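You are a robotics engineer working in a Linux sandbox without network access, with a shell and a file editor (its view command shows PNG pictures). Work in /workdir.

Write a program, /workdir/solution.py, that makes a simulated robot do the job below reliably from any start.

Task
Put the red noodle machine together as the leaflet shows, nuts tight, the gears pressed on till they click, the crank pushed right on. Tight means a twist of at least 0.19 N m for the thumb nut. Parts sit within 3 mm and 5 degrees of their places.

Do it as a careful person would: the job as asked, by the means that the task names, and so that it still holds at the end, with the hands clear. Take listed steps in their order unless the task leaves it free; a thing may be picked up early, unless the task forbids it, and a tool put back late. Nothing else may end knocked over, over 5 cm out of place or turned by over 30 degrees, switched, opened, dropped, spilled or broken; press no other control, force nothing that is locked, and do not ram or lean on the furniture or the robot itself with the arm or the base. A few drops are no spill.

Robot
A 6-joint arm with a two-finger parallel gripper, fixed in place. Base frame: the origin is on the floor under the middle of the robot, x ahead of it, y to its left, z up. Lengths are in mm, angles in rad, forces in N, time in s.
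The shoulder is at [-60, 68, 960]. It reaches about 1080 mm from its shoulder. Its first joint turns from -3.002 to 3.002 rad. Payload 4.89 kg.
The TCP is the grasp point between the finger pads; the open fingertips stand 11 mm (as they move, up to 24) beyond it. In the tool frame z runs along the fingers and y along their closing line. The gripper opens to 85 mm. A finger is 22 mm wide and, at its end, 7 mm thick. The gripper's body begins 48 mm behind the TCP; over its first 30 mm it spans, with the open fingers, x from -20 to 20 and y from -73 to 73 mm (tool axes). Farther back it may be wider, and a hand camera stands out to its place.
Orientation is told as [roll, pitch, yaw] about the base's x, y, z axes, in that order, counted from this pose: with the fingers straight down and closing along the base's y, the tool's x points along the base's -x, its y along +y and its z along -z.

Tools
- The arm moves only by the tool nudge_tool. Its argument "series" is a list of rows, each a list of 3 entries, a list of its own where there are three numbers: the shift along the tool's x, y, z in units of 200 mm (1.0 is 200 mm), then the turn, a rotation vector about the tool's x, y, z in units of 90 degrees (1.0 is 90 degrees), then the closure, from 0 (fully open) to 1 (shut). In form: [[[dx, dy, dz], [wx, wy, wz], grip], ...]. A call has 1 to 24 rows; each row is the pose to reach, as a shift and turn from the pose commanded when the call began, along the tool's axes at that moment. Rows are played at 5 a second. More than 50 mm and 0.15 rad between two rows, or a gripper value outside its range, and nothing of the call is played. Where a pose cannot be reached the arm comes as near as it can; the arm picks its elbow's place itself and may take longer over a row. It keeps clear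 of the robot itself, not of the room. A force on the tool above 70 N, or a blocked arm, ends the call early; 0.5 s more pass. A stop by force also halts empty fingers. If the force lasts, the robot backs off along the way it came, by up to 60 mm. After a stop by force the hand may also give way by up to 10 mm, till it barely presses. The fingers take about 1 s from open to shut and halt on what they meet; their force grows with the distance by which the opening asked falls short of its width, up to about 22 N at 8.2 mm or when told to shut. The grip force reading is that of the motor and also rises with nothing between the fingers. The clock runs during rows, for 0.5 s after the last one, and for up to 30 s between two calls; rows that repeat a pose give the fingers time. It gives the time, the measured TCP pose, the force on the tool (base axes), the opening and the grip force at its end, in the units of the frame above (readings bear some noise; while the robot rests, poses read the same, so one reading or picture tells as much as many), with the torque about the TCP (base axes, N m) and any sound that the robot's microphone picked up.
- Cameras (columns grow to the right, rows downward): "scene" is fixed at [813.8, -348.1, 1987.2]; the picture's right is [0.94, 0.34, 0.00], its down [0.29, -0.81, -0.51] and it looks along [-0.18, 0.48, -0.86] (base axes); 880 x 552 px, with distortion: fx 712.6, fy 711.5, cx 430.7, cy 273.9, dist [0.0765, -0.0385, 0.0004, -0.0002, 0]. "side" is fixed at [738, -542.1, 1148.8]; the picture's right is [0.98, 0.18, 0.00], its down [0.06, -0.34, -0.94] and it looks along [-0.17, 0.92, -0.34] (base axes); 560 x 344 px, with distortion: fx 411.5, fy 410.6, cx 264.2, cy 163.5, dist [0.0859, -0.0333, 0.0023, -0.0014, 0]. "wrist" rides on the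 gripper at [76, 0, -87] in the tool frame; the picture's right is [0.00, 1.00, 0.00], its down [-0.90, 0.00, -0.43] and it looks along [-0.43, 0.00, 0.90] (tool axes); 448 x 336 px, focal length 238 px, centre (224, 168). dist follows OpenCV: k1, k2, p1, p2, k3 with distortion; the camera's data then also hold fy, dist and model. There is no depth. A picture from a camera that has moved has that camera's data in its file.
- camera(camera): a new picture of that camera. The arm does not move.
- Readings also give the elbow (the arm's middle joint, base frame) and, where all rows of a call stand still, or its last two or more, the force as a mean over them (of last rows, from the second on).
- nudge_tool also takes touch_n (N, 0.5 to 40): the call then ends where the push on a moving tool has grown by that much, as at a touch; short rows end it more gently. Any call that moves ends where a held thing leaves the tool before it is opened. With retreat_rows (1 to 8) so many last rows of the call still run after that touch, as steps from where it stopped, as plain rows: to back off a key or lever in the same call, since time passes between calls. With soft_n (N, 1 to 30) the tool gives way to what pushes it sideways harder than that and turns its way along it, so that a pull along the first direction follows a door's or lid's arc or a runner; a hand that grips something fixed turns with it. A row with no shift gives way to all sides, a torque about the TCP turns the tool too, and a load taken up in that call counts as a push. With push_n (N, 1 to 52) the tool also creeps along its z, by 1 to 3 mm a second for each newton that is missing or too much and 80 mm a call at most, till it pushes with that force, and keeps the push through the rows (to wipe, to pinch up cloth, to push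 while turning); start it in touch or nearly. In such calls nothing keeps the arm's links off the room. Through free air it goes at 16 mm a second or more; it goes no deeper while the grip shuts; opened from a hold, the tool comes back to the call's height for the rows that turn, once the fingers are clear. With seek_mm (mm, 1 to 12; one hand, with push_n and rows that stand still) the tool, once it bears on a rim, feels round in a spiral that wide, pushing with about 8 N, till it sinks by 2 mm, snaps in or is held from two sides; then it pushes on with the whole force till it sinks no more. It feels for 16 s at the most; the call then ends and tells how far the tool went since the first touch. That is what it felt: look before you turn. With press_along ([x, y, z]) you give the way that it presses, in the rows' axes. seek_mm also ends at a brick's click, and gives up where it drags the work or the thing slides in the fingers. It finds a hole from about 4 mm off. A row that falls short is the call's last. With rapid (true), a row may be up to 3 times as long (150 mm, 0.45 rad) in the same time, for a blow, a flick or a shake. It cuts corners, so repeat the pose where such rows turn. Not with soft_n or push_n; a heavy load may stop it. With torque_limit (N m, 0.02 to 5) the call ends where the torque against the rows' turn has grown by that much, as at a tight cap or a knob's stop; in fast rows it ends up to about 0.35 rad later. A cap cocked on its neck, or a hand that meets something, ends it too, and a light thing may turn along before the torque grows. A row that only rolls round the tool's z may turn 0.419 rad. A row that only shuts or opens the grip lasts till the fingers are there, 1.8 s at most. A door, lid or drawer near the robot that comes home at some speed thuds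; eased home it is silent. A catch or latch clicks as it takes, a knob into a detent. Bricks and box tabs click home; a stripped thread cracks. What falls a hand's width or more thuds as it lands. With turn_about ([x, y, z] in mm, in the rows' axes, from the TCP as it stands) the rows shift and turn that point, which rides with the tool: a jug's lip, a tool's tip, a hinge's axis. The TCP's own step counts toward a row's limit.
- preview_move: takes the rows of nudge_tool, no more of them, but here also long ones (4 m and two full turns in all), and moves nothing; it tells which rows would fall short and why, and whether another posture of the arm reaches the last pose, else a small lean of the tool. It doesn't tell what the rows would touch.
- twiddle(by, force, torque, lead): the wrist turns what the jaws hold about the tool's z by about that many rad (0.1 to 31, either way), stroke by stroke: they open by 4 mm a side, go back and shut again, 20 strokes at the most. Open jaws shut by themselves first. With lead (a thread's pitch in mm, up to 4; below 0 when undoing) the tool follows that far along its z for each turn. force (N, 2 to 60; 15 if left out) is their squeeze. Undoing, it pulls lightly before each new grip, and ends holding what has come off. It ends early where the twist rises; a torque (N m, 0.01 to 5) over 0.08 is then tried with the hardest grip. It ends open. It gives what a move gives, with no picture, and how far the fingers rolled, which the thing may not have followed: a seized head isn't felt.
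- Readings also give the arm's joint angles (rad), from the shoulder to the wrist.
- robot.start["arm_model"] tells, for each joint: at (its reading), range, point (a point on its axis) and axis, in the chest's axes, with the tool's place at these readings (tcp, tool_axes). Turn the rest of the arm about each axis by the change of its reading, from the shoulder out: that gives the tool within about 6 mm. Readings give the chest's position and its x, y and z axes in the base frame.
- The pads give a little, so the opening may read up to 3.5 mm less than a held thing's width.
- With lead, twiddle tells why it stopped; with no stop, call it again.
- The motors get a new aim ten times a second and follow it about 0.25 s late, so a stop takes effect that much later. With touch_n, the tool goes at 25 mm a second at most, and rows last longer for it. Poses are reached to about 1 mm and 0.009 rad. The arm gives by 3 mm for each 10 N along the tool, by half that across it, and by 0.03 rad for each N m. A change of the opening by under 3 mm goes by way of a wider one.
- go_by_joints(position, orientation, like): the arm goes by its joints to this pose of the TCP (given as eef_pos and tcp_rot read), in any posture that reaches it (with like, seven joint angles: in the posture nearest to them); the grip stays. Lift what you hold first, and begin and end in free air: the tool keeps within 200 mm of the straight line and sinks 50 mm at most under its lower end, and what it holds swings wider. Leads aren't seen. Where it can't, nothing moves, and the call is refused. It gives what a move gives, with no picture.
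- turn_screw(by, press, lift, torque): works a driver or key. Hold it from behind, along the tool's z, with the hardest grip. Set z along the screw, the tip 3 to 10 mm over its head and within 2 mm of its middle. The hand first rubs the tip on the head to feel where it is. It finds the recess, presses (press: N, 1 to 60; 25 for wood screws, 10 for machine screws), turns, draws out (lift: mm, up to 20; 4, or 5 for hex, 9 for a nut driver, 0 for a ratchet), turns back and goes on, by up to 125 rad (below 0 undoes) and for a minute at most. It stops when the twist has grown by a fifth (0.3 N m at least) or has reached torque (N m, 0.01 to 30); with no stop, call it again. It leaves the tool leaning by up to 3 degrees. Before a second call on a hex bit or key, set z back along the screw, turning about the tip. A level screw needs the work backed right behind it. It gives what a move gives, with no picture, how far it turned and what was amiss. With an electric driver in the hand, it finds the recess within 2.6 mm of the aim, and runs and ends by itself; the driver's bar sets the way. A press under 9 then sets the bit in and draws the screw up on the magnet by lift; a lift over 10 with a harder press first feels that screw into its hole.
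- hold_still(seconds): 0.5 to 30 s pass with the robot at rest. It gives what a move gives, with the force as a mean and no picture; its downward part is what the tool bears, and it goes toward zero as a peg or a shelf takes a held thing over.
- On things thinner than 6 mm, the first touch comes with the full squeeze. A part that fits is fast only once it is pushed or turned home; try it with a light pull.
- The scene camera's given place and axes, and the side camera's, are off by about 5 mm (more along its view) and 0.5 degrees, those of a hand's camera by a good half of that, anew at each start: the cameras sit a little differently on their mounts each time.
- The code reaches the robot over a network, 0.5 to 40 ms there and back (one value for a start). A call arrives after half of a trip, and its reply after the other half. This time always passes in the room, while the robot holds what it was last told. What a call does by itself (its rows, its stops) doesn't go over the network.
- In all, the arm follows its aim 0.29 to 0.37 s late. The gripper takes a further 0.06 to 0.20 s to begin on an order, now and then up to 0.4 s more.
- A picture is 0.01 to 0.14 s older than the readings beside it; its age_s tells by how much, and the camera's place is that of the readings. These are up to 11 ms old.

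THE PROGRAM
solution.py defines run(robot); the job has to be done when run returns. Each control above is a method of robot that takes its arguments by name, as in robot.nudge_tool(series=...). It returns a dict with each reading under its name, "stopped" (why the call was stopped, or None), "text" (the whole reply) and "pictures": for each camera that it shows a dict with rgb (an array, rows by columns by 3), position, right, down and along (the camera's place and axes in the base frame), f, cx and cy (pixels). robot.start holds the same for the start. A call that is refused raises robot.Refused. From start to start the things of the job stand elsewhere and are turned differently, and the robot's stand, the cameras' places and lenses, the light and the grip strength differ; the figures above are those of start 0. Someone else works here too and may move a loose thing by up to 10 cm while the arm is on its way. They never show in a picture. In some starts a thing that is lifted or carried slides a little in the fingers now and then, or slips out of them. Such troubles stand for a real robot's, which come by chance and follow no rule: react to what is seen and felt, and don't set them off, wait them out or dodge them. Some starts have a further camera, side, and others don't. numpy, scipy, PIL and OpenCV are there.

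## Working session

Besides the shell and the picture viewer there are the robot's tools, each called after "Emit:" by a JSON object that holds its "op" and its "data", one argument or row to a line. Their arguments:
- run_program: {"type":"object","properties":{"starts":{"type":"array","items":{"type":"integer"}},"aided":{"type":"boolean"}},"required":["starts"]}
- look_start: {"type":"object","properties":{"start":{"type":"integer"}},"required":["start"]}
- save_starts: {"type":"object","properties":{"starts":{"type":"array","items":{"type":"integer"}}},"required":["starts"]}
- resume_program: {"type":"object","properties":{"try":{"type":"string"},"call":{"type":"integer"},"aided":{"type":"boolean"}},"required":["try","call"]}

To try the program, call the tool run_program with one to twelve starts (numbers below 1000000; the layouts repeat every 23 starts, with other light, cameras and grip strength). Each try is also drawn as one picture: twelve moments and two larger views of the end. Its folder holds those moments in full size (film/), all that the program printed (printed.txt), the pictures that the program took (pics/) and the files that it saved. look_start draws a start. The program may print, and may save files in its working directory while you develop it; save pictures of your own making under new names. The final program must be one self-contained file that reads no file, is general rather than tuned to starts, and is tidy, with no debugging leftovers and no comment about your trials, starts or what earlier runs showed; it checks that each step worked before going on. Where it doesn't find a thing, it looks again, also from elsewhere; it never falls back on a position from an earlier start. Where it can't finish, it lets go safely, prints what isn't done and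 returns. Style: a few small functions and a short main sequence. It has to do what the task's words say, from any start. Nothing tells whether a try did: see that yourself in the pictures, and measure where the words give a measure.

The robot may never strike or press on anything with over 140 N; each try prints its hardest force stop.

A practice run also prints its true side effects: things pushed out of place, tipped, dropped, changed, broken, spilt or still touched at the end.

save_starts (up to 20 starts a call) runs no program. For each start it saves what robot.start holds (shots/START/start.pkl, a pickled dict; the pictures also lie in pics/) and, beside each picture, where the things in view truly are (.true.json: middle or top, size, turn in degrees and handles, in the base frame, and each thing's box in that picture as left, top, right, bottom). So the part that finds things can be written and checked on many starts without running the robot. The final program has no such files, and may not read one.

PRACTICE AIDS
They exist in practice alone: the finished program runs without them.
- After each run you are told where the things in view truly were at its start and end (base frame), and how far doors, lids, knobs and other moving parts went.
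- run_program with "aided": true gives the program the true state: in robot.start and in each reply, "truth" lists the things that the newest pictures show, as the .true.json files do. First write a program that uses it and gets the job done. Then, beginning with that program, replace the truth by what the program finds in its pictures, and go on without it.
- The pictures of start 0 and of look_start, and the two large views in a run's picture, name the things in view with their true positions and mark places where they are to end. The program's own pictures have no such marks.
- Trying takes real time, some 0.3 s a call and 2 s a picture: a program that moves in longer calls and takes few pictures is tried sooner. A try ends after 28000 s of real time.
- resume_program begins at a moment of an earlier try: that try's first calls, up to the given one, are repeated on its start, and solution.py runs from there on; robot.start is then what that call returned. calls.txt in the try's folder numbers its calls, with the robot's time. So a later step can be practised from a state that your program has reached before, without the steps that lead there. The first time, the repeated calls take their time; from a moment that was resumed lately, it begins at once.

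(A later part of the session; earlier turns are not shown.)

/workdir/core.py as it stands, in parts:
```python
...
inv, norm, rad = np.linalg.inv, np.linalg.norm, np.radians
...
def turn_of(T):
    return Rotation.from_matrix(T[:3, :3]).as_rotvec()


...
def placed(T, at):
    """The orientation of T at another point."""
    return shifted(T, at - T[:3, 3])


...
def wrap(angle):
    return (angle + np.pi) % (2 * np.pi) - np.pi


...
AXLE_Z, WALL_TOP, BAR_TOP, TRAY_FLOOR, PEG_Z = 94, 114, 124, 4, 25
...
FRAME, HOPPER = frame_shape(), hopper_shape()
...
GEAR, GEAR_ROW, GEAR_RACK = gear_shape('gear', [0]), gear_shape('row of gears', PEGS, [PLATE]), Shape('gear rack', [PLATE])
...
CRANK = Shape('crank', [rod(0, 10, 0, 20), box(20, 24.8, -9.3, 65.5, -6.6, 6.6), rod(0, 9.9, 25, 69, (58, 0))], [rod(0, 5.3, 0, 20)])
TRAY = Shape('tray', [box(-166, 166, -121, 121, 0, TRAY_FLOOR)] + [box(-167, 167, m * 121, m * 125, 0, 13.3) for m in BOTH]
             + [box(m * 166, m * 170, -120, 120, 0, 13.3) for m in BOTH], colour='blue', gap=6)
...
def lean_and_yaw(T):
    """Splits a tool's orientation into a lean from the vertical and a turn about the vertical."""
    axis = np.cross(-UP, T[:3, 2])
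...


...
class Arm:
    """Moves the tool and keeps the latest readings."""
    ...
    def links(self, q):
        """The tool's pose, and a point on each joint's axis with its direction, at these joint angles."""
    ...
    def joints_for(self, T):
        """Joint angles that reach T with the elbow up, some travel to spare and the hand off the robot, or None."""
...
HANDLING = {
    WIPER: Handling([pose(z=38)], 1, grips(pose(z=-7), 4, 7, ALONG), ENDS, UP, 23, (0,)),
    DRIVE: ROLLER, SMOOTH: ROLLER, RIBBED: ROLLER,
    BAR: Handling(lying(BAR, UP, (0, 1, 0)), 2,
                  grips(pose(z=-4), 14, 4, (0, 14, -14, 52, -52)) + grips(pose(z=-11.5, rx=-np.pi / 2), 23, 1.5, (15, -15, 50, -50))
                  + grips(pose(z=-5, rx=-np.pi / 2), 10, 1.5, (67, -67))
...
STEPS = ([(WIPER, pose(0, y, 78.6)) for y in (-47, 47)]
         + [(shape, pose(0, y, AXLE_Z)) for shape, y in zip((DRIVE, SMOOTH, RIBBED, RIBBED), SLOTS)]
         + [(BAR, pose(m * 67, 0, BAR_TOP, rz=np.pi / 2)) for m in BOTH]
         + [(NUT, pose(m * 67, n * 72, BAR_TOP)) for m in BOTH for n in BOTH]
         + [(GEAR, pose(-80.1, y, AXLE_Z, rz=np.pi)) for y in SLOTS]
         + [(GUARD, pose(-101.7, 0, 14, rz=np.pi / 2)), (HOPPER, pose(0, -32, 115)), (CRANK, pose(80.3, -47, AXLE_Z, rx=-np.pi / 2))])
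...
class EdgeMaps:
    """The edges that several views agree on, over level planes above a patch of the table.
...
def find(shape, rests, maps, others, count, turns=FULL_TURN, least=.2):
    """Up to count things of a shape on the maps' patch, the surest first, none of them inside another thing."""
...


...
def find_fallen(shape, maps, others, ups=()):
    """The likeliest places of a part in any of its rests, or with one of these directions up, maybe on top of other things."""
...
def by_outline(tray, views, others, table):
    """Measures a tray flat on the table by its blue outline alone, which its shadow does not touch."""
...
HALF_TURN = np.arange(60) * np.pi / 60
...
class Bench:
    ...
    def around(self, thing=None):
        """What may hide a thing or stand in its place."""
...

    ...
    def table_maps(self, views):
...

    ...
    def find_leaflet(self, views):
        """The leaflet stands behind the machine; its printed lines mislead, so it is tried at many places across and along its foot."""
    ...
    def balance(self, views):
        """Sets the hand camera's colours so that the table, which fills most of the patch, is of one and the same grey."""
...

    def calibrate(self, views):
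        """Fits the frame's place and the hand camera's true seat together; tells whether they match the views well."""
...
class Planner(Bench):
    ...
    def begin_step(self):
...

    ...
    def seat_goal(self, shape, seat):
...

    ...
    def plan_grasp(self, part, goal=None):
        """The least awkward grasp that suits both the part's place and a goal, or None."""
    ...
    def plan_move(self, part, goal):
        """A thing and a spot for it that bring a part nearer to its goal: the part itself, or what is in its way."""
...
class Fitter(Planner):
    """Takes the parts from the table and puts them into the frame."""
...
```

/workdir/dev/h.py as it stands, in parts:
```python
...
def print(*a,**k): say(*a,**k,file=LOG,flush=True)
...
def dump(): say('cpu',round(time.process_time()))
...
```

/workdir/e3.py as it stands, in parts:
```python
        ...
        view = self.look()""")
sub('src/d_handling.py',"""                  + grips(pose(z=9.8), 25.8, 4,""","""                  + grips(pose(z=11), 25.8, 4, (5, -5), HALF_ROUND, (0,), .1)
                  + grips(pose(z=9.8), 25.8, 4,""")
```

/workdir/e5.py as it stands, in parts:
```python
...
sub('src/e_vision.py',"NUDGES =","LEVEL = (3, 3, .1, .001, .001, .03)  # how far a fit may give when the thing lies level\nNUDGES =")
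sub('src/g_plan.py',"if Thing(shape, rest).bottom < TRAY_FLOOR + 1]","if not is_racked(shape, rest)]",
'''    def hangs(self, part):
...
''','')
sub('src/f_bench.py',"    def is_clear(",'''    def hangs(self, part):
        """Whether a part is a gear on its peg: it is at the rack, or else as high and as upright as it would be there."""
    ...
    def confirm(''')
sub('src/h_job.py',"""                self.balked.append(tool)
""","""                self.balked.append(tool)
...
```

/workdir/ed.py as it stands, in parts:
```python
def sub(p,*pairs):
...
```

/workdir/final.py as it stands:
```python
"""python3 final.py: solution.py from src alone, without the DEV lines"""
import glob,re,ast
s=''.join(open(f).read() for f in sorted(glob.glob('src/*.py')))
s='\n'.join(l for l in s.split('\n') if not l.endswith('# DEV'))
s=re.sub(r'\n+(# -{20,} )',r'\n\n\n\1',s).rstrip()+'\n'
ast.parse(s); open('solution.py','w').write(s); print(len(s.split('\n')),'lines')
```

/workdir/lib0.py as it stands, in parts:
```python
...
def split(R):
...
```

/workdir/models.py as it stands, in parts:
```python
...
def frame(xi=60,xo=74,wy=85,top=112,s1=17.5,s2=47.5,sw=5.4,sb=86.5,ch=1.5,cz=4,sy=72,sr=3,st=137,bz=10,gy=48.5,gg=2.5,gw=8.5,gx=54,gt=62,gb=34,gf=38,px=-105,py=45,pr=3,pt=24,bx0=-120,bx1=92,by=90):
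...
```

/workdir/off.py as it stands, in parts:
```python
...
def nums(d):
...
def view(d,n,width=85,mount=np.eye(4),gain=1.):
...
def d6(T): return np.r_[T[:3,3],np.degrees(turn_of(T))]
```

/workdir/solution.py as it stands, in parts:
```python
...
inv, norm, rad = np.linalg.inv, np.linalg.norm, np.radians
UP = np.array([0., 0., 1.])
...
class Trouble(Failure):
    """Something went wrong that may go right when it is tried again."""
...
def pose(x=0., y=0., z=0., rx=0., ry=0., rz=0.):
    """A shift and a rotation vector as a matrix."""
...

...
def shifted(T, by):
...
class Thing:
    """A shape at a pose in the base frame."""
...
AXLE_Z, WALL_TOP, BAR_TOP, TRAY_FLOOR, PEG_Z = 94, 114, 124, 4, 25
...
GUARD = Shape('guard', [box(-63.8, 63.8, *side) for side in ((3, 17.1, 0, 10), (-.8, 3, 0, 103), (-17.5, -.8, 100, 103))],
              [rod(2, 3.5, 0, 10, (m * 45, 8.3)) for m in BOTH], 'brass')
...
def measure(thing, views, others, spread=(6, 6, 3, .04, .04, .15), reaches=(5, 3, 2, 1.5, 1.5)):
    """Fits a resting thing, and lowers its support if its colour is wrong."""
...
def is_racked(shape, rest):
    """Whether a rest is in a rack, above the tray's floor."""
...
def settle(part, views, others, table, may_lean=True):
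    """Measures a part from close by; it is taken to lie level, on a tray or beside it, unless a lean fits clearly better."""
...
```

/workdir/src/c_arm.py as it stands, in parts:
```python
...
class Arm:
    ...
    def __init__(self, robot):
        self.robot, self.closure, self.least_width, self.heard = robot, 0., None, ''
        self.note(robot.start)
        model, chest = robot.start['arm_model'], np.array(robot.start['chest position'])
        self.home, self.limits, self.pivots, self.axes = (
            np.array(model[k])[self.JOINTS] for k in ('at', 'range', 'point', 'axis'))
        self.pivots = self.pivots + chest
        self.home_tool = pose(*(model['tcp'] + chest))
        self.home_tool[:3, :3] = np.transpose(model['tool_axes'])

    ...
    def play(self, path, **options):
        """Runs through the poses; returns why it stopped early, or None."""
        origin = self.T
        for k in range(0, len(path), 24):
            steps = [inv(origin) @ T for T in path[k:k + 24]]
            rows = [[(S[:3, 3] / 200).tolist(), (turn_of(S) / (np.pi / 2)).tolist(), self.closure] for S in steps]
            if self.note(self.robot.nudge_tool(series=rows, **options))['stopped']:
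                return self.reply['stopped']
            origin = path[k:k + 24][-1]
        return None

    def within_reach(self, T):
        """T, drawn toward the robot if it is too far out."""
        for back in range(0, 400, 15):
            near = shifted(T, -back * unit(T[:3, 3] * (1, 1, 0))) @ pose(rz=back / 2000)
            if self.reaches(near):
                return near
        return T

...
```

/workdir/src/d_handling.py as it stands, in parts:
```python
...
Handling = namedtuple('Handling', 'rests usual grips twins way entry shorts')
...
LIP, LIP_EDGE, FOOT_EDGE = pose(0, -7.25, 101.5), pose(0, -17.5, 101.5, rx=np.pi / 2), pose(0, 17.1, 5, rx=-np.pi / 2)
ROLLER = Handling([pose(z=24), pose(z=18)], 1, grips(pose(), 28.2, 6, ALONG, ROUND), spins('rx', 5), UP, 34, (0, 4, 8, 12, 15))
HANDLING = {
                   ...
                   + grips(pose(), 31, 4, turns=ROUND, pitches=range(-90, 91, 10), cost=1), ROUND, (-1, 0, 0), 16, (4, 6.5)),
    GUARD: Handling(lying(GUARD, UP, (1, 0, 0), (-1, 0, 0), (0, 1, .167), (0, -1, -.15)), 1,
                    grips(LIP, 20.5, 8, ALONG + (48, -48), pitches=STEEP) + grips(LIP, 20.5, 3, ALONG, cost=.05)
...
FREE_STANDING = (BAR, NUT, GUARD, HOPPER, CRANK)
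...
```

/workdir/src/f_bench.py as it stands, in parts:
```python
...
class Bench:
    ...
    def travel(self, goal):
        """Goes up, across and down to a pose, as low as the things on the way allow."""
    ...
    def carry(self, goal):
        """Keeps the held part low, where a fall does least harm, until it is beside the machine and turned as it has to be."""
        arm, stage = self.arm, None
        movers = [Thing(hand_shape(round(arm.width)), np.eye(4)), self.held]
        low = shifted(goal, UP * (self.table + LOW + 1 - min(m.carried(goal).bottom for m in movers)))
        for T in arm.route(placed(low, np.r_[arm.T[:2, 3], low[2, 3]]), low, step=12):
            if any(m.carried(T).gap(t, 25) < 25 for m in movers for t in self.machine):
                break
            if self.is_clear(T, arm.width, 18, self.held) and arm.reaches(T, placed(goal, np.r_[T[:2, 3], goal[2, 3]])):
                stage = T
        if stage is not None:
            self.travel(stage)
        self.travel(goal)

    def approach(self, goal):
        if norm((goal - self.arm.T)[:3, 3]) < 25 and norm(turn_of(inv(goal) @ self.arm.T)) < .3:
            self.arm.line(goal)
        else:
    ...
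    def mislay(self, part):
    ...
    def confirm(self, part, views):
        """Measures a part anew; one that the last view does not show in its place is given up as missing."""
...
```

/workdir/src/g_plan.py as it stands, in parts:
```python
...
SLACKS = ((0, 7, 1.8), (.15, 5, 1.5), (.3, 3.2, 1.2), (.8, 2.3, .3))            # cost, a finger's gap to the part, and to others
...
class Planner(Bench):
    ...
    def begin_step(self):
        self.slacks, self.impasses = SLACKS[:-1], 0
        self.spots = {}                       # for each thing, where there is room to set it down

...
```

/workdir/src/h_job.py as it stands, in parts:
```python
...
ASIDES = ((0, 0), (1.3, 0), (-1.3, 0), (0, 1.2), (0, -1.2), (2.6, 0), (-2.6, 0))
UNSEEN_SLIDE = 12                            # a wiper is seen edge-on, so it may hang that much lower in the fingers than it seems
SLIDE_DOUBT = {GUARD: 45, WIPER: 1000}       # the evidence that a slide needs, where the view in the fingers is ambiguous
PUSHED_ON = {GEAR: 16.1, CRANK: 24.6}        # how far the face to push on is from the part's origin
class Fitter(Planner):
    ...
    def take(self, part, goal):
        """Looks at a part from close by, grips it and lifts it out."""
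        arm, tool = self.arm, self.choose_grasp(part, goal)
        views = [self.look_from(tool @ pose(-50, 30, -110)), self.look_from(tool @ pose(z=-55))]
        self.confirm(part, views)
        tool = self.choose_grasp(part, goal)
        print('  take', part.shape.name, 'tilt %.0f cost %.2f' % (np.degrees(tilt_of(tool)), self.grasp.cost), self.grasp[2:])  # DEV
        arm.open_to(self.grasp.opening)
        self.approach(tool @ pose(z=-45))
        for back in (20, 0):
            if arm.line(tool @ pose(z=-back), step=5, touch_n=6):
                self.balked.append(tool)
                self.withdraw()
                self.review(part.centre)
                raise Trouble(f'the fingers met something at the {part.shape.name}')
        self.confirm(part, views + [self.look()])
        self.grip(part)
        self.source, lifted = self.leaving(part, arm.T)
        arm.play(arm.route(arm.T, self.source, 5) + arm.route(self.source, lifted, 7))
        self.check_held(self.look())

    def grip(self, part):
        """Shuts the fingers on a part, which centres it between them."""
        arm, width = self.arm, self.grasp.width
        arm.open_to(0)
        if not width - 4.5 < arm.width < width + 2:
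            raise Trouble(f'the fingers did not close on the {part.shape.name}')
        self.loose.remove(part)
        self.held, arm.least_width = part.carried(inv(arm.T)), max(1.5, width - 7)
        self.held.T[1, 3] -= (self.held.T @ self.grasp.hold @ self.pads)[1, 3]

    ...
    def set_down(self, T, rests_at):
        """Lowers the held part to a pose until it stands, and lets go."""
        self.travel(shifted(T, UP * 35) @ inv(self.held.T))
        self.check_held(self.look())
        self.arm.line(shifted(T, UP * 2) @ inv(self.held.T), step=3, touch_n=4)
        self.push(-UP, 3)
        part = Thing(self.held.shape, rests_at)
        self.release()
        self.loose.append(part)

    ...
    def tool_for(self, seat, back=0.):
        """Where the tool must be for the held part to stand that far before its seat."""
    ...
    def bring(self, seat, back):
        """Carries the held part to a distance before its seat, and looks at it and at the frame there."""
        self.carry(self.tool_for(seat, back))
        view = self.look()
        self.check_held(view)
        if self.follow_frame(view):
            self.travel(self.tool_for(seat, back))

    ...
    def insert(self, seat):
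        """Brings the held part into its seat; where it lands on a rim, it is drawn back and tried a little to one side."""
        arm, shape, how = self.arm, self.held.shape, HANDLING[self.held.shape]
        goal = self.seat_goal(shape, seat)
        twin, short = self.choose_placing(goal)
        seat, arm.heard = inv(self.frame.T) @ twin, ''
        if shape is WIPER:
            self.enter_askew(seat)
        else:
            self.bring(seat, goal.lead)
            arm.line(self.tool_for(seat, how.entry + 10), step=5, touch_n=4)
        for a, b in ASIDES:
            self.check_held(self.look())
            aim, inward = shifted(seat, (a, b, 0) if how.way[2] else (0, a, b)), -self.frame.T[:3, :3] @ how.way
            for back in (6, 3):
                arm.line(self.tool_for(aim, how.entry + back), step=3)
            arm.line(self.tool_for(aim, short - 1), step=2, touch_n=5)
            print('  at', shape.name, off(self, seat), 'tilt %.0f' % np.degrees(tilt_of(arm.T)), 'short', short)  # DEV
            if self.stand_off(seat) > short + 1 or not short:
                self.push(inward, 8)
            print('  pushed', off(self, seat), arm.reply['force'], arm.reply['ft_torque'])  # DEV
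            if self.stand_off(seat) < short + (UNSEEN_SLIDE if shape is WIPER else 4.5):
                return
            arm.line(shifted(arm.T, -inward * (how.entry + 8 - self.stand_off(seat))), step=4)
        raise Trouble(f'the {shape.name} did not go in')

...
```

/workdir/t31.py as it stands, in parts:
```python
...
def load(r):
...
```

Emit:
{"op": "run_program", "data": {
  "starts": [80],
  "aided": true
}}

```text
start 80: the program ran to its end; ended at 15 s after 8 calls; force stops 0; side effects: none; picture: runs/031_start80/film.png
truly, at the start (base frame, mm): machine frame middle [355.0, -630.0, 808.0], turned -29.0 degrees; roller wiper middle [582.0, -401.0, 762.0], turned -139.0 degrees; roller wiper middle [604.0, -427.0, 762.0], turned -139.0 degrees; drive roller middle [519.0, -337.0, 764.0], turned -49.0 degrees; smooth roller middle [466.0, -259.0, 764.0], turned -49.0 degrees; ribbed roller middle [559.0, -365.0, 764.0], turned -49.0 degrees; ribbed roller middle [497.0, -294.0, 764.0], turned -49.0 degrees; bearing bar middle [216.0, -745.0, 762.0], turned -135.0 degrees; bearing bar middle [286.0, -875.0, 761.0], turned -127.0 degrees; hopper middle [640.0, -469.0, 764.0], turned -139.0 degrees; gear guard middle [142.0, -748.0, 795.0], turned -142.0 degrees; crank middle [163.0, -941.0, 754.0], turned -45.0 degrees; gear middle [79.0, -757.0, 765.0], turned -47.0 degrees; gear middle [111.0, -789.0, 765.0], turned -48.0 degrees; gear middle [143.0, -821.0, 765.0], turned -49.0 degrees; gear middle [175.0, -853.0, 765.0], turned -50.0 degrees
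truly, at the end (base frame, mm): machine frame middle [355.0, -630.0, 808.0], turned -29.0 degrees; roller wiper middle [582.0, -401.0, 762.0], turned -139.0 degrees; roller wiper middle [604.0, -427.0, 762.0], turned -139.0 degrees; drive roller middle [519.0, -337.0, 764.0], turned -49.0 degrees; smooth roller middle [466.0, -259.0, 764.0], turned -49.0 degrees; ribbed roller middle [559.0, -365.0, 764.0], turned -49.0 degrees; ribbed roller middle [497.0, -294.0, 764.0], turned -49.0 degrees; bearing bar middle [216.0, -745.0, 762.0], turned -135.0 degrees; bearing bar middle [286.0, -875.0, 761.0], turned -127.0 degrees; hopper middle [640.0, -469.0, 764.0], turned -139.0 degrees; gear guard middle [142.0, -748.0, 795.0], turned -142.0 degrees; crank middle [163.0, -941.0, 754.0], turned -45.0 degrees; gear middle [79.0, -757.0, 765.0], turned -47.0 degrees; gear middle [111.0, -789.0, 765.0], turned -48.0 degrees; gear middle [143.0, -821.0, 765.0], turned -49.0 degrees; gear middle [175.0, -853.0, 765.0], turned -50.0 degrees
[-2.1623139   0.65016255  1.18121495  1.85336001  0.71894436  0.37837415]
line [ 121. -684. 1037.] None | time_s: 13.7 ; eef_pos: [121.0, -684.4, 1037.1] ; tcp_rot: [0.625, -0.286, -1.817] ; force: [-0.1, 0.3, -0.2] ; ft_torque: [-0.01, 0.0, 0.03] ; width: 85.5 ; grip_force: 0.0 ; joint angles: [-1.901, 0.311, 0.0, 1.686, 2.222, 0.925, -0.101] ; elbow: [26.7, -124.9, 1365.7] ; out of reach, approached as far as the arm can: row 1 (row 1: the arm would meet the robot's body; short by 24.0 mm and 0.087 rad) ; joints allow a turn about the tool's z of: [3.142, -2.967] ; chest position: [-0.1, 0.1, 959.9] ; chest axes: [[1.0, 0.0, 0.0], [0.0, 1.0, 0.0], [0.0, 0.0, 1.0]]
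would fall short: row 1 (row 1: the arm would meet the robot's body; short by 236.0 mm and 0.82 rad; no clear posture reaches the last pose from here; it does with the tool turned by [0.192, 0.0, 0.175] rad about the base axes)
again [ 121. -684. 1037.] None | time_s: 14.7 ; eef_pos: [121.0, -684.4, 1037.4] ; tcp_rot: [0.625, -0.286, -1.817] ; force: [-0.3, 0.5, 0.8] ; ft_torque: [-0.01, 0.0, 0.02] ; width: 85.5 ; grip_force: 0.0 ; joint angles: [-1.901, 0.311, 0.0, 1.686, 2.222, 0.925, -0.101] ; elbow: [26.7, -124.9, 1365.7] ; out of reach, approached as far as the arm can: row 1 (row 1: the arm would meet the robot's body; short by 30.0 mm and 0.105 rad) ; joints allow a turn about the tool's z of: [3.142, -2.967] ; chest position: [-0.1, 0.1, 959.9] ; chest axes: [[1.0, 0.0, 0.0], [0.0, 1.0, 0.0], [0.0, 0.0, 1.0]]
refused it found no way there; nothing moved
```

```bash
cd /workdir; cp -r src src_old6; grep -h "out of reach" runs/02[6-9]*/log.txt runs/02[0-2]*/log.txt 2>/dev/null | sed 's/.*out of reach/out of reach/' | cut -c1-170 | sed 's/[0-9]\+/N/g' | sort | uniq -c | sort -rn | head; grep -c "out of reach" runs/027*/log.txt
python3 - <<'EOF'
from ed import *
sub('src/c_arm.py', "        self.robot, self.closure, self.least_width, self.heard = robot, 0., None, ''\n",
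 "        self.robot, self.closure, self.least_width, self.heard = robot, 0., None, ''\n        self.aim = None                      # where the last move was to end\n")
sub('src/c_arm.py', "        origin = self.T\n", "        origin, self.aim = self.T, path[-1]\n")
sub('src/c_arm.py', "    def within_reach(self, T):", '''    def check_arrived(self):
        """A move that falls short with the arm swung far round has met the robot's body, so no more is planned that far round."""
        if norm((self.aim - self.T)[:3, 3]) > 15:
            swing = self.reply['joint angles'][0]
            if abs(swing) > 1.5:
                self.limits[0, int(swing > 0)] = swing
            raise Trouble('the arm fell short of its aim')

    def within_reach(self, T):''')
sub('src/f_bench.py', """        else:
            self.travel(goal)

    def look(self):""", """        else:
            self.travel(goal)
        self.arm.check_arrived()

    def look(self):""")
sub('src/h_job.py', "        self.confirm(part, views)\n", "        arm.check_arrived()\n        self.confirm(part, views)\n")
sub('src/h_job.py', "        self.travel(shifted(T, UP * 35) @ inv(self.held.T))\n", "        self.travel(shifted(T, UP * 35) @ inv(self.held.T))\n        self.arm.check_arrived()\n")
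sub('src/h_job.py', "        self.carry(self.tool_for(seat, back))\n", "        self.carry(self.tool_for(seat, back))\n        self.arm.check_arrived()\n")
sub('src/h_job.py', "SLIDE_DOUBT = {GUARD: 45,", "SLIDE_DOUBT = {GUARD: 75,")
sub('src/h_job.py', "UNSEEN_SLIDE = 12 ", "SWINGS = ((0, 2.5), (0, -2.5), (0, 3.8), (0, -3.8))       # further tries for the guard, whose foot hangs far below the fingers\nUNSEEN_SLIDE = 12 ")
sub('src/h_job.py', "        for a, b in ASIDES:\n", "        for a, b in ASIDES + SWINGS * (shape is GUARD):\n")
sub('src/h_job.py', """        if not width - 4.5 < arm.width < width + 2:
""", """        if not width - 4.5 < arm.width < width + 2:
            self.misses += 1
            if self.misses % 2 == 0 and part.shape in FREE_STANDING:
                self.mislay(part)
""")
sub('src/h_job.py', '''"""Shuts the fingers on a part, which centres it between them."""''', '''"""Shuts the fingers on a part, which centres it between them; one that they miss twice is looked for anew."""''')
sub('src/g_plan.py', "self.slacks, self.impasses = SLACKS[:-1], 0", "self.slacks, self.impasses, self.misses = SLACKS[:-1], 0, 0")
sub('src/d_handling.py', "(0, 1, .167), (0, -1, -.15)), 1,", "(0, 1, .167), (0, -1, -.15)) + [ASLANT_ON_PEGS], 1,")
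sub('src/d_handling.py', "ROLLER = Handling(", "ASLANT_ON_PEGS = pose(z=TRAY_FLOOR + 1.3, rx=.14)      # a guard that has tipped in its tray as far as the pegs let it\nROLLER = Handling(")
EOF
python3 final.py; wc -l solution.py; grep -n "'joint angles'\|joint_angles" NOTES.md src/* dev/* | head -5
export OMP_NUM_THREADS=1 OPENBLAS_NUM_THREADS=1
cat > t77c.py <<'EOF'
from off import *
import pickle
d='runs/030_start77'
FT,mount,gain,H=pickle.load(open('c77.pkl','rb'))
V=lambda n,w=85: view(d,n,w,mount,gain)
g=Thing(GUARD,V(803).tool@H)
print('racked',is_racked(GUARD,ASLANT_ON_PEGS))
for vv in ([V(794),V(797)],[V(794),V(797),V(803,34)],[V(876),V(879)],[V(876),V(879),V(885,34)],[V(973),V(976)]):
    s=settle(g,vv,[],FT[2,3]); print(d6(s.T),'%.2f %d'%(s.support,s.evidence), s.centre)
vv=[V(876),V(879),V(885,34)]
for rx in (.08,.11,.14,.17,.2):
    t=measure(Thing(GUARD,g.T@pose(rx=rx)),vv,[],(4,4,2,.03,.02,.03),(8,5,3,2,1.5)); print(rx,d6(t.T),'%.2f %d'%(t.support,t.evidence))
EOF
python3 t77c.py; python3 -c "
import pickle;s=pickle.load(open('shots/0/start.pkl','rb'));print(list(s))"
```

```text
     19 out of reach, approached as far as the arm can: row N (row N: the arm would meet the robot's body; short by N.N mm and N.N rad) 
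      8 out of reach, approached as far as the arm can: row N (row N: joint N at its end (N is at the shoulder); short by N.N mm and N.N rad) 
runs/027_start58/log.txt:0
runs/027_start59/log.txt:0
runs/027_start60/log.txt:0
runs/027_start61/log.txt:0
runs/027_start62/log.txt:0
runs/027_start64/log.txt:0
runs/027_start65/log.txt:0
runs/027_start66/log.txt:4
runs/027_start67/log.txt:0
runs/027_start68/log.txt:0
runs/027_start69/log.txt:0
runs/027_start70/log.txt:0
1506 lines
1505 solution.py
src/c_arm.py:119:            swing = self.reply['joint angles'][0]
dev/h.py:17:                extra=[l for l in rep['text'].split('\n') if l.split(':')[0] not in('time_s','eef_pos','tcp_rot','force','ft_torque','width','grip_force','joint angles','elbow','chest position','chest axes','truth')]
racked True
[ 790.17 -562.71  742.98    0.04    0.     -1.26] 0.70 197 [ 790.17 -562.95  794.48]
[ 790.28 -562.58  743.      0.08    0.     -1.2 ] 0.65 282 [ 790.27 -562.85  794.5 ]
[ 790.82 -561.86  744.13    7.88   -0.09   -1.12] 0.65 385 [ 790.67 -569.12  795.12]
[ 790.86 -561.98  744.19    7.93   -0.1    -1.12] 0.55 462 [ 790.7  -569.28  795.17]
[ 789.91 -561.52  744.14    7.9    -0.09   -1.12] 0.68 379 [ 789.76 -568.8   795.12]
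0.08 [ 790.85 -562.    743.08    7.7    -0.11   -1.13] 0.64 540
0.11 [ 790.86 -562.    743.08    7.7    -0.12   -1.12] 0.64 538
0.14 [ 790.86 -562.    743.07    7.71   -0.12   -1.12] 0.64 537
0.17 [ 790.91 -561.94  743.39    8.01   -0.16   -1.15] 0.58 463
0.2 [ 790.93 -561.48  743.42   10.49   -0.07   -1.22] 0.56 397
['stopped', 'text', 'time_s', 'eef_pos', 'tcp_rot', 'force', 'ft_torque', 'width', 'grip_force', 'joint angles', 'elbow', 'chest position', 'chest axes', 'pictures', 'arm_model']
```

```bash
cd /workdir; grep -l "out of reach" runs/0[12]*/log.txt; for f in $(grep -l "out of reach" runs/02*/log.txt); do echo == $f; grep -B2 -A2 "out of reach" $f | cut -c1-230 | head -24; done
```

```text
runs/022_start43/log.txt
runs/024_start39/log.txt
runs/024_start44/log.txt
runs/026_start46/log.txt
runs/026_start57/log.txt
runs/027_start66/log.txt
== runs/022_start43/log.txt
   #756 nudge_tool {'push_n': 8} F [-4.6  0.5  4.9] w 17.6 | mean force: [-3.15, -0.15, 4.21]  heard: snap
  pushed [ 1.3 -0.7 -0.2 -0.2  0.2 -0.4] [-5.0, -1.8, 5.4] [-0.06, -0.04, -0.16]
   #761 nudge_tool {} F [0.3 0.7 0.6] w 0.1 | out of reach, approached as far as the arm can: row 6 (row 6: joint 6 at its end (1 is at the shoulder); short by 9.0 mm and 0.14 rad) 
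   #762 nudge_tool {'touch_n': 5} F [ 0.3 -0.1 -0.5] w 0.1 | out of reach, approached as far as the arm can: row 2 (row 2: joint 6 at its end (1 is at the shoulder); short by 5.0 mm and 0.035 rad) 
   #763 nudge_tool {'touch_n': 4} F [ 0.1 -0.5 -0.2] w 0.1 | out of reach, approached as far as the arm can: row 6 (row 6: joint 6 at its end (1 is at the shoulder); short by 4.0 mm and 0.035 rad) 
   #764 nudge_tool {'touch_n': 4} F [-0.8 -0.4  0. ] w 0.1 | out of reach, approached as far as the arm can: row 4 (row 4: joint 6 at its end (1 is at the shoulder); short by 3.0 mm and 0.017 rad) 
  home 4 [ 7.  23.5 73.7] [1.  0.7 0. ] snap
  inspect 1 [ 1.3 -0.2 -0.3] 0.50
== runs/024_start39/log.txt
   confirm bar [ 0.   0.1 -0.2] z 16.7 0.53 0.47 [0.1 0.  0. ]
   #319 held [ 0.  -0.   0.  -0.1 -0.   0. ] 36 [-0.5  0.   0.5 -0.1 -0.4  0.1] 41 w70.0
   #320 nudge_tool {} F [-0.4  0.3 -0.6] w 70.0 | out of reach, approached as far as the arm can: row 19 (row 19: the arm would meet the robot's body; short by 9.0 mm and 0.017 rad) 
   #323 held [ 0.  -0.1  0.  -0.  -0.   0.1] 54 [-0.2 -0.1  0.9 -0.  -2.   0. ] 75 w70.0
   #324 nudge_tool {'touch_n': 4} F [ 0.8 -0.3 -0.7] w 70.0 | out of reach, approached as far as the arm can: row 5 (row 5: the arm would meet the robot's body; short by 4.0 mm and 0.0 rad) 
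   #325 nudge_tool {'touch_n': 4} F [-0.4  0.  -0.6] w 70.0 | out of reach, approached as far as the arm can: row 1 (row 1: the arm would meet the robot's body; short by 3.0 mm and 0.0 rad) 
   #326 nudge_tool {'touch_n': 4} F [-0.3 -0.3 -0.7] w 70.0 | out of reach, approached as far as the arm can: row 1 (row 1: the arm would meet the robot's body; short by 3.0 mm and 0.0 rad) 
   confirm bar [1.2 5.  4. ] z 27.0 0.00 0.00 [ 0.1  0.1 -0. ]
the bar is not where it was; trying again
== runs/024_start44/log.txt
   #1535 held [ 0.1  0.1  0.1 -0.5  0.1 -0.2] 133 [ 0.1  0.1  0.6 -0.4  0.2 -0.1] 150 w10.1
   #1538 held [-0.  -0.  -0.  -0.  -0.   0.3] 131 [-0.1  0.  -0.1 -0.1 -0.2  0.3] 129 w10.1
   #1544 nudge_tool {} F [ 0.2  0.5 -0.3] w 15.0 | out of reach, approached as far as the arm can: row 2 (row 2: the arm would meet the robot's body; short by 41.0 mm and 0.0 rad) 
   #1545 nudge_tool {} F [ 0.  -0.1  0. ] w 15.0 | out of reach, approached as far as the arm can: row 3 (row 3: the arm would meet the robot's body; short by 12.0 mm and 0.017 rad) 
   #1549 nudge_tool {} F [ 0.5 -1.3  0.5] w 85.0 | out of reach, approached as far as the arm can: row 1 (row 1: the arm would meet the robot's body; short by 20.0 mm and 0.0 rad) 
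   #1550 nudge_tool {} F [-0.7 -0.5  0.2] w 85.0 | out of reach, approached as far as the arm can: row 1 (row 1: the arm would meet the robot's body; short by 38.0 mm and 0.087 rad) 
   #1553 nudge_tool {} F [ 0.7  0.6 -0.3] w 85.0 | out of reach, approached as far as the arm can: row 1 (row 1: the arm would meet the robot's body; short by 38.0 mm and 0.0 rad) 
   #1556 nudge_tool {} F [-0.1 -0.1  1. ] w 85.0 | out of reach, approached as far as the arm can: row 1 (row 1: the arm would meet the robot's body; short by 39.0 mm and 0.0 rad) 
   #1559 nudge_tool {} F [ 0.8 -0.6 -0.1] w 85.0 | out of reach, approached as far as the arm can: row 1 (row 1: the arm would meet the robot's body; short by 37.0 mm and 0.0 rad) 
   #1562 nudge_tool {} F [-0.2 -0.5  0.1] w 85.0 | out of reach, approached as far as the arm can: row 1 (row 1: the arm would meet the robot's body; short by 39.0 mm and 0.0 rad) 
   #1565 nudge_tool {} F [-0.1  0.6  0.9] w 85.0 | out of reach, approached as far as the arm can: row 1 (row 1: the arm would meet the robot's body; short by 38.0 mm and 0.0 rad) 
   #1568 nudge_tool {} F [0.2 0.3 0.1] w 85.0 | out of reach, approached as far as the arm can: row 1 (row 1: the arm would meet the robot's body; short by 38.0 mm and 0.0 rad) 
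   #1572 nudge_tool {} F [ 0.3 -1.1  0. ] w 85.0 | out of reach, approached as far as the arm can: row 1 (row 1: the arm would meet the robot's body; short by 26.0 mm and 0.0 rad) 
   #1573 nudge_tool {} F [-0.8  0.2 -0.8] w 85.0 | out of reach, approached as far as the arm can: row 1 (row 1: the arm would meet the robot's body; short by 23.0 mm and 0.087 rad) 
   #1576 nudge_tool {} F [0.2 0.3 1. ] w 85.0 | out of reach, approached as far as the arm can: row 1 (row 1: the arm would meet the robot's body; short by 35.0 mm and 0.0 rad) 
   #1577 nudge_tool {} F [ 0.  -0.7  0.2] w 85.0 | out of reach, approached as far as the arm can: row 1 (row 1: the arm would meet the robot's body; short by 27.0 mm and 0.087 rad) 
   #1580 nudge_tool {} F [ 0.   0.7 -0.3] w 85.0 | out of reach, approached as far as the arm can: row 1 (row 1: the arm would meet the robot's body; short by 36.0 mm and 0.0 rad) 
   #1581 nudge_tool {} F [ 0.2  0.4 -0.1] w 85.0 | out of reach, approached as far as the arm can: row 1 (row 1: the arm would meet the robot's body; short by 33.0 mm and 0.087 rad) 
   #1584 nudge_tool {} F [-0.5  0.4 -0.2] w 85.0 | out of reach, approached as far as the arm can: row 1 (row 1: the arm would meet the robot's body; short by 36.0 mm and 0.0 rad) 
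   #1585 nudge_tool {} F [ 0.3 -0.3  0.5] w 85.0 | out of reach, approached as far as the arm can: row 1 (row 1: the arm would meet the robot's body; short by 39.0 mm and 0.087 rad) 
   #1588 nudge_tool {} F [ 0.3 -0.1  0.3] w 85.0 | out of reach, approached as far as the arm can: row 1 (row 1: the arm would meet the robot's body; short by 36.0 mm and 0.0 rad) 
   #1589 nudge_tool {} F [ 0.4 -0.4  0.5] w 85.0 | out of reach, approached as far as the arm can: row 1 (row 1: the arm would meet the robot's body; short by 40.0 mm and 0.087 rad) 
   #1592 nudge_tool {} F [ 0.8 -0.4 -0.1] w 85.0 | out of reach, approached as far as the arm can: row 1 (row 1: the arm would meet the robot's body; short by 37.0 mm and 0.0 rad) 
   #1593 nudge_tool {} F [0.  0.2 0.5] w 85.0 | out of reach, approached as far as the arm can: row 1 (row 1: the arm would meet the robot's body; short by 39.0 mm and 0.07 rad) 
== runs/026_start46/log.txt
  SEARCH #561 bar 50 [290. 160.  22.] up [0.   0.04 1.  ] 0.18 304 > 0.13 202
  SEARCH #574 bar 50 [201. 193.  21.] up [0. 0. 1.] 0.21 252 > 0.14 230
   #575 nudge_tool {} F [ 1.2  0.4 -0.9] w 84.9 | out of reach, approached as far as the arm can: row 5 (row 5: the arm would meet the robot's body; short by 4.0 mm and 0.0 rad) 
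   #578 nudge_tool {} F [-1.2  0.5  0.5] w 84.9 | out of reach, approached as far as the arm can: row 1 (row 1: the arm would meet the robot's body; short by 4.0 mm and 0.0 rad) 
   #581 nudge_tool {} F [-0.4 -0.5  0. ] w 84.9 | out of reach, approached as far as the arm can: row 1 (row 1: the arm would meet the robot's body; short by 4.0 mm and 0.0 rad) 
   #584 nudge_tool {} F [ 0.  -0.9  0.4] w 84.9 | out of reach, approached as far as the arm can: row 1 (row 1: the arm would meet the robot's body; short by 4.0 mm and 0.0 rad) 
   #587 nudge_tool {} F [-0.7  0.2  0.2] w 84.9 | out of reach, approached as far as the arm can: row 1 (row 1: the arm would meet the robot's body; short by 4.0 mm and 0.0 rad) 
   #590 nudge_tool {} F [-0.2 -0.6 -0.2] w 84.9 | out of reach, approached as far as the arm can: row 1 (row 1: the arm would meet the robot's body; short by 3.0 mm and 0.0 rad) 
  SEARCH #630 bar -50 [242. 180.  15.] up [ 0.    1.   -0.09] 0.25 747 > 0.21 74
  SEARCH #643 bar -50 [256. 181.   8.] up [ 0.03  1.   -0.03] 0.01 524 > 0.15 85
== runs/026_start57/log.txt
  inspect 4 [-0.2  0.6  1.3] 0.25
the ribbed roller is not in its seat; trying again
   #441 nudge_tool {} F [0.1 1.  0.2] w 85.3 | out of reach, approached as far as the arm can: row 12 (row 12: the arm would meet the robot's body; short by 5.0 mm and 0.14 rad) 
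  SEARCH #443 ribbed roller 50 [-558.  210.   60.] up [ 0.27 -0.25  0.93] 0.28 50 > 0.11 -146
   #444 nudge_tool {} F [-1.3 -0.8  0.5] w 85.3 | out of reach, approached as far as the arm can: row 1 (row 1: the arm would meet the robot's body; short by 31.0 mm and 0.0 rad) 
   #445 nudge_tool {} F [0.3 0.  0.6] w 85.3 | out of reach, approached as far as the arm can: row 1 (row 1: the arm would meet the robot's body; short by 39.0 mm and 0.0 rad) 
   #448 nudge_tool {} F [-0.3  0.6  0.1] w 85.3 | out of reach, approached as far as the arm can: row 1 (row 1: the arm would meet the robot's body; short by 30.0 mm and 0.0 rad) 
   #449 nudge_tool {} F [0.  0.4 0. ] w 85.3 | out of reach, approached as far as the arm can: row 1 (row 1: the arm would meet the robot's body; short by 40.0 mm and 0.017 rad) 
   #452 nudge_tool {} F [-0.2  0.1  0. ] w 85.3 | out of reach, approached as far as the arm can: row 1 (row 1: the arm would meet the robot's body; short by 31.0 mm and 0.0 rad) 
   #455 nudge_tool {} F [-0.2  0.6  0.2] w 85.3 | out of reach, approached as far as the arm can: row 1 (row 1: the arm would meet the robot's body; short by 31.0 mm and 0.0 rad) 
   #458 nudge_tool {} F [0.2 0.7 0.8] w 85.3 | out of reach, approached as far as the arm can: row 1 (row 1: the arm would meet the robot's body; short by 31.0 mm and 0.0 rad) 
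   #461 nudge_tool {} F [ 0.9 -0.1  0.7] w 85.3 | out of reach, approached as far as the arm can: row 1 (row 1: the arm would meet the robot's body; short by 32.0 mm and 0.0 rad) 
   #464 nudge_tool {} F [-0.3  0.6  0.2] w 85.3 | out of reach, approached as far as the arm can: row 1 (row 1: the arm would meet the robot's body; short by 30.0 mm and 0.0 rad) 
   #467 nudge_tool {} F [ 0.1 -0.9 -0.3] w 85.3 | out of reach, approached as far as the arm can: row 1 (row 1: the arm would meet the robot's body; short by 31.0 mm and 0.0 rad) 
   #501 nudge_tool {} F [ 0.   0.1 -0.6] w 85.3 | out of reach, approached as far as the arm can: row 11 (row 11: the arm would meet the robot's body; short by 4.0 mm and 0.122 rad) 
  SEARCH #503 ribbed roller -50 [-532.  225.  -30.] up [ 0.03 -0.47  0.88] 0.27 38 > 0.23 -26
TROUBLE no ribbed roller was found
   #504 nudge_tool {'touch_n': 15} F [-0.6 -0.3 -0.1] w 85.3 | out of reach, approached as far as the arm can: row 1 (row 1: the arm would meet the robot's body; short by 17.0 mm and 0.0 rad) 
== runs/027_start66/log.txt
  at gear [-2.5  0.3  0.  -0.4 -0.  -0.1] tilt 50 short 4
  pushed [-2.5  0.3  0.  -0.4 -0.  -0.1] [0.4, 0.6, 0.0] [-0.01, -0.03, 0.06]
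   #715 nudge_tool {} F [-0.7  0.4  0.3] w 0.0 | out of reach, approached as far as the arm can: row 6 (row 6: joint 6 at its end (1 is at the shoulder); short by 6.0 mm and 0.105 rad) 
   #716 nudge_tool {'touch_n': 5} F [-0.1  0.8  0.6] w 0.0 | out of reach, approached as far as the arm can: row 2 (row 2: joint 6 at its end (1 is at the shoulder); short by 6.0 mm and 0.035 rad) 
   #717 nudge_tool {'touch_n': 4} F [-0.5 -0.4  0.1] w 0.0 | out of reach, approached as far as the arm can: row 4 (row 4: joint 6 at its end (1 is at the shoulder); short by 3.0 mm and 0.017 rad) 
   #718 nudge_tool {'touch_n': 4} F [ 0.2  0.4 -0.2] w 0.0 | out of reach, approached as far as the arm can: row 4 (row 4: joint 6 at its end (1 is at the shoulder); short by 4.0 mm and 0.017 rad) 
  home 4 [ 3.6 21.5 66.6] [-0.4 -0.4 -0.4] 
  home 8 [21.8 21.5 66.3] [ 0.3 -0.3  1.2] 
```

```bash
cd /workdir; export OMP_NUM_THREADS=1 OPENBLAS_NUM_THREADS=1; cat > t80b.py <<'EOF'
from off import *
import pickle,time
d='runs/030_start80'
ns=nums(d)
class R: start=pickle.load(open('shots/0/start.pkl','rb'))
b=Fitter(R)
b.patch=pose(330,-570,740,rz=rad(46))
vs=[view(d,n) for n in ns[1:21]]
b.balance(vs[:14])
for v in vs[14:]: v.image*=b.gain
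b.frame=Thing(FRAME,pose(355,-630,740,rz=rad(-29))@pose(16))
print(b.calibrate(vs), d6(b.frame.T))
V=lambda n,w=85: view(d,n,w,b.mount,b.gain)
b.fixtures=b.find_leaflet(vs)
maps=b.table_maps(vs[:14])
trays = find(TRAY, [pose()], maps, b.machine, 2, HALF_TURN, least=.12)
b.fixtures += [by_outline(tray, maps.views, b.machine, b.table) for tray in trays]
rows = find(GEAR_ROW, [pose(z=PEG_Z)], maps, b.around(), 1, least=.12); b.fixtures.append(Thing(GEAR_RACK,rows[0].T))
for shape in (CRANK,HOPPER): b.loose+=find(shape, HANDLING[shape].rests[:HANDLING[shape].usual], maps, b.around(), 1)
b.fitted=[Thing(s,T) for s,T in STEPS[:16]]
vv=[V(n) for n in (926,929,933,936)]
m=EdgeMaps(vv,placed(b.patch,(-43,-832,b.table)),(110,110))
g=settle(find_fallen(GUARD,m,b.around())[0],vv,b.around(),b.table); print(g.centre,g.T[2,:3],g.support)
b.loose.append(g)
sw=[V(n) for n in ns if 941<=n<=981]
b.sweep=lambda shift=0: sw
pickle.dump((b.frame.T,b.patch,[(t.shape.name,t.T) for t in b.fixtures+b.loose]),open('c80.pkl','wb'))
for lim in (-2.97,-1.9):
    b.arm.limits[0,0]=lim; b.begin_step(); t0=time.time()
    goal=b.seat_goal(*STEPS[16]); print('direct',b.plan_grasp(g,goal) is not None)
    try:
        mover,spot=b.plan_move(g,goal); gr=b.plan_grasp(mover,spot); T=mover.T@gr.hold
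        print(lim,mover.shape.name,d6(spot.poses[0]),spot.poses[0][2,:3],T[:3,3],np.degrees(lean_and_yaw(T)[0]),b.arm.joints_for(T),b.arm.joints_for(T@pose(z=-55)),b.arm.joints_for(T@pose(-50,30,-110)),gr.cost,gr.width,time.time()-t0)
    except Failure as e: print(lim,e)
EOF
timeout 280 python3 t80b.py
```

```text
True [ 369.27 -638.98  739.32    0.      0.09  -28.62]
[ -42.62 -833.02  750.22] [-0.    0.98  0.21] 0.8170732447947081
direct False
-2.97 guard [ 160.32 -572.96  803.12 -100.18  -42.52 -100.18] [1. 0. 0.] [-106.99 -842.58  770.1 ] [-24.85 -39.01   0.  ] [-2.13  1.09  1.08  2.17  0.76 -1.27] [-2.18  1.01  1.11  2.07  0.76 -1.34] [-2.19  0.88  1.14  1.97  0.76 -1.35] 2.1073269312199083 10 25.390486240386963
direct False
-1.9 there is no good way to grip the guard
```

```bash
cd /workdir; grep -B8 -A16 "#715 nudge_tool" runs/027_start66/log.txt | cut -c1-170; grep -n "#7[01][0-9] \|#72[0-9] " runs/027_start66/log.txt | wc -l; export OMP_NUM_THREADS=1; python3 - <<'EOF'
from off import *
import pickle
class R: start=pickle.load(open('shots/0/start.pkl','rb'))
a=Arm(R)
d='runs/027_start66'
def ik(T):
    out = T[:2, 3] - a.pivots[0, :2]
    swing = np.arctan2(out[1], out[0]) - np.arcsin(min(1, 134 / norm(out)))
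    q = np.array([swing, .5, 1.4, 1.9, np.pi / 2, wrap(swing - lean_and_yaw(T)[1])])
    for _ in range(40):
        tool, pivots, axes = a.links(q)
        error = np.r_[(T - tool)[:3, 3] / 300, turn_of(T @ inv(tool))]
        J = np.vstack([np.cross(axes, tool[:3, 3] - pivots).T / 300, axes.T])
        step = np.linalg.solve(J.T @ J + 1e-4 * np.eye(6), J.T @ error)
        q += step * min(1, .4 / abs(step).max())
    return q
t=[l.split() for l in open(d+'/calls.txt')]
cams=[int(l[0]) for l in t if l[-1]=='camera']
ns=nums(d)
print(len(cams),len(ns))
for n in ns:
    if 745<n<800:
        T=view(d,n).tool; print(n,T[:3,3],np.degrees(lean_and_yaw(T)[0]),np.degrees(lean_and_yaw(T)[1]),ik(T),a.joints_for(T) is not None)
EOF
```

```text
   confirm gear [-0.1 -0.   0.1] z 25.6 0.44 0.35 [-0.1  0.  -0. ]
   #699 held [-0.   0.1 -0.   0.   0.   0. ] 6 [-0.6  0.1  0.3  0.  -0.1  0.1] 11 w18.1
== 15h call 699 cpu 279
   #705 held [-0.1  0.  -0.  -0.   0.   0. ] -6 [-0.1  0.   0.1 -0.   3.1  0. ] 14 w17.5
      frame [ 0.  -0.2 -0.2] 0.57
   #708 held [ 0. -0.  0. -0. -0. -0.] 2 [ 0.1 -0.   0.  -0.   0.1 -0. ] 2 w17.5
  at gear [-2.5  0.3  0.  -0.4 -0.  -0.1] tilt 50 short 4
  pushed [-2.5  0.3  0.  -0.4 -0.  -0.1] [0.4, 0.6, 0.0] [-0.01, -0.03, 0.06]
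   #715 nudge_tool {} F [-0.7  0.4  0.3] w 0.0 | out of reach, approached as far as the arm can: row 6 (row 6: joint 6 at its end (1 is at the shoulder); short by 6.0 mm 
   #716 nudge_tool {'touch_n': 5} F [-0.1  0.8  0.6] w 0.0 | out of reach, approached as far as the arm can: row 2 (row 2: joint 6 at its end (1 is at the shoulder); shor
   #717 nudge_tool {'touch_n': 4} F [-0.5 -0.4  0.1] w 0.0 | out of reach, approached as far as the arm can: row 4 (row 4: joint 6 at its end (1 is at the shoulder); shor
   #718 nudge_tool {'touch_n': 4} F [ 0.2  0.4 -0.2] w 0.0 | out of reach, approached as far as the arm can: row 4 (row 4: joint 6 at its end (1 is at the shoulder); shor
  home 4 [ 3.6 21.5 66.6] [-0.4 -0.4 -0.4] 
  home 8 [21.8 21.5 66.3] [ 0.3 -0.3  1.2] 
  home 14 [54.  21.9 66.4] [-0.3 -0.1  0.5] 
  home 18 [94.4 22.4 66.5] [ 0.8 -0.9 -0.8] 
  inspect 1 [0. 0. 0.] 0.00
      frame [ 0.2  0.2 -0. ] 0.61
  inspect 4 [ 2.8 -0.3 -0.3] 0.52
   #745 nudge_tool {'touch_n': 4} F [-2.8 -0.1  1.3] w 0.0 |  heard: snap
  home 4 [1.6 0.  0.3] [-4.7 -1.5  1. ] snap
  inspect 1 [0. 0. 0.] 0.00
      frame [0.1 0.3 0. ] 0.58
  inspect 4 [ 1.8 -0.2 -0.7] 0.54
== 16 call 764 cpu 281
6
215 215
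750 [ 640.63 -419.13  784.29] [ 1.25 -0.43  0.  ] 90.09173020025897 [-0.82  0.77  1.46  2.22  1.55 -2.39] True
754 [ 639.86 -392.72  819.65] [ 0.85 -0.13  0.  ] 90.10139815891287 [-0.79  0.69  1.5   2.18  1.56 -2.36] True
760 [647.37   5.87 846.6 ] [-49.84   2.4    0.  ] 175.9094741402369 [0.09 0.62 1.78 2.23 2.43 3.38] True
763 [659.62   3.66 844.39] [-49.94   5.75   0.  ] 175.58312957857655 [0.09 0.65 1.69 2.11 2.42 3.41] True
782 [761.16   5.05 968.54] [-22.21   3.7    0.  ] 172.9579034404989 [-0.05  0.59  1.28  1.83  1.96  3.22] False
787 [744.17 -14.52 948.32] [ 0.47 17.07 -0.  ] -0.7613205507675944 [-0.2   0.67  1.11  1.49  1.62 -0.18] True
790 [701.29  28.61 950.08] [-17.49   0.17   0.  ] 90.69436160439786 [-0.05  0.44  1.57  2.02  1.88 -1.64] True
794 [701.11 -54.64 948.96] [17.11 -1.02  0.  ] -92.41441787204629 [-0.4   0.43  1.55  1.88  1.29  1.2 ] True
797 [658.86 -12.27 950.05] [ -0.32 -22.97   0.  ] -1.4132683441953364 [-0.29  0.2   2.03  2.62  1.46 -0.25] True
```

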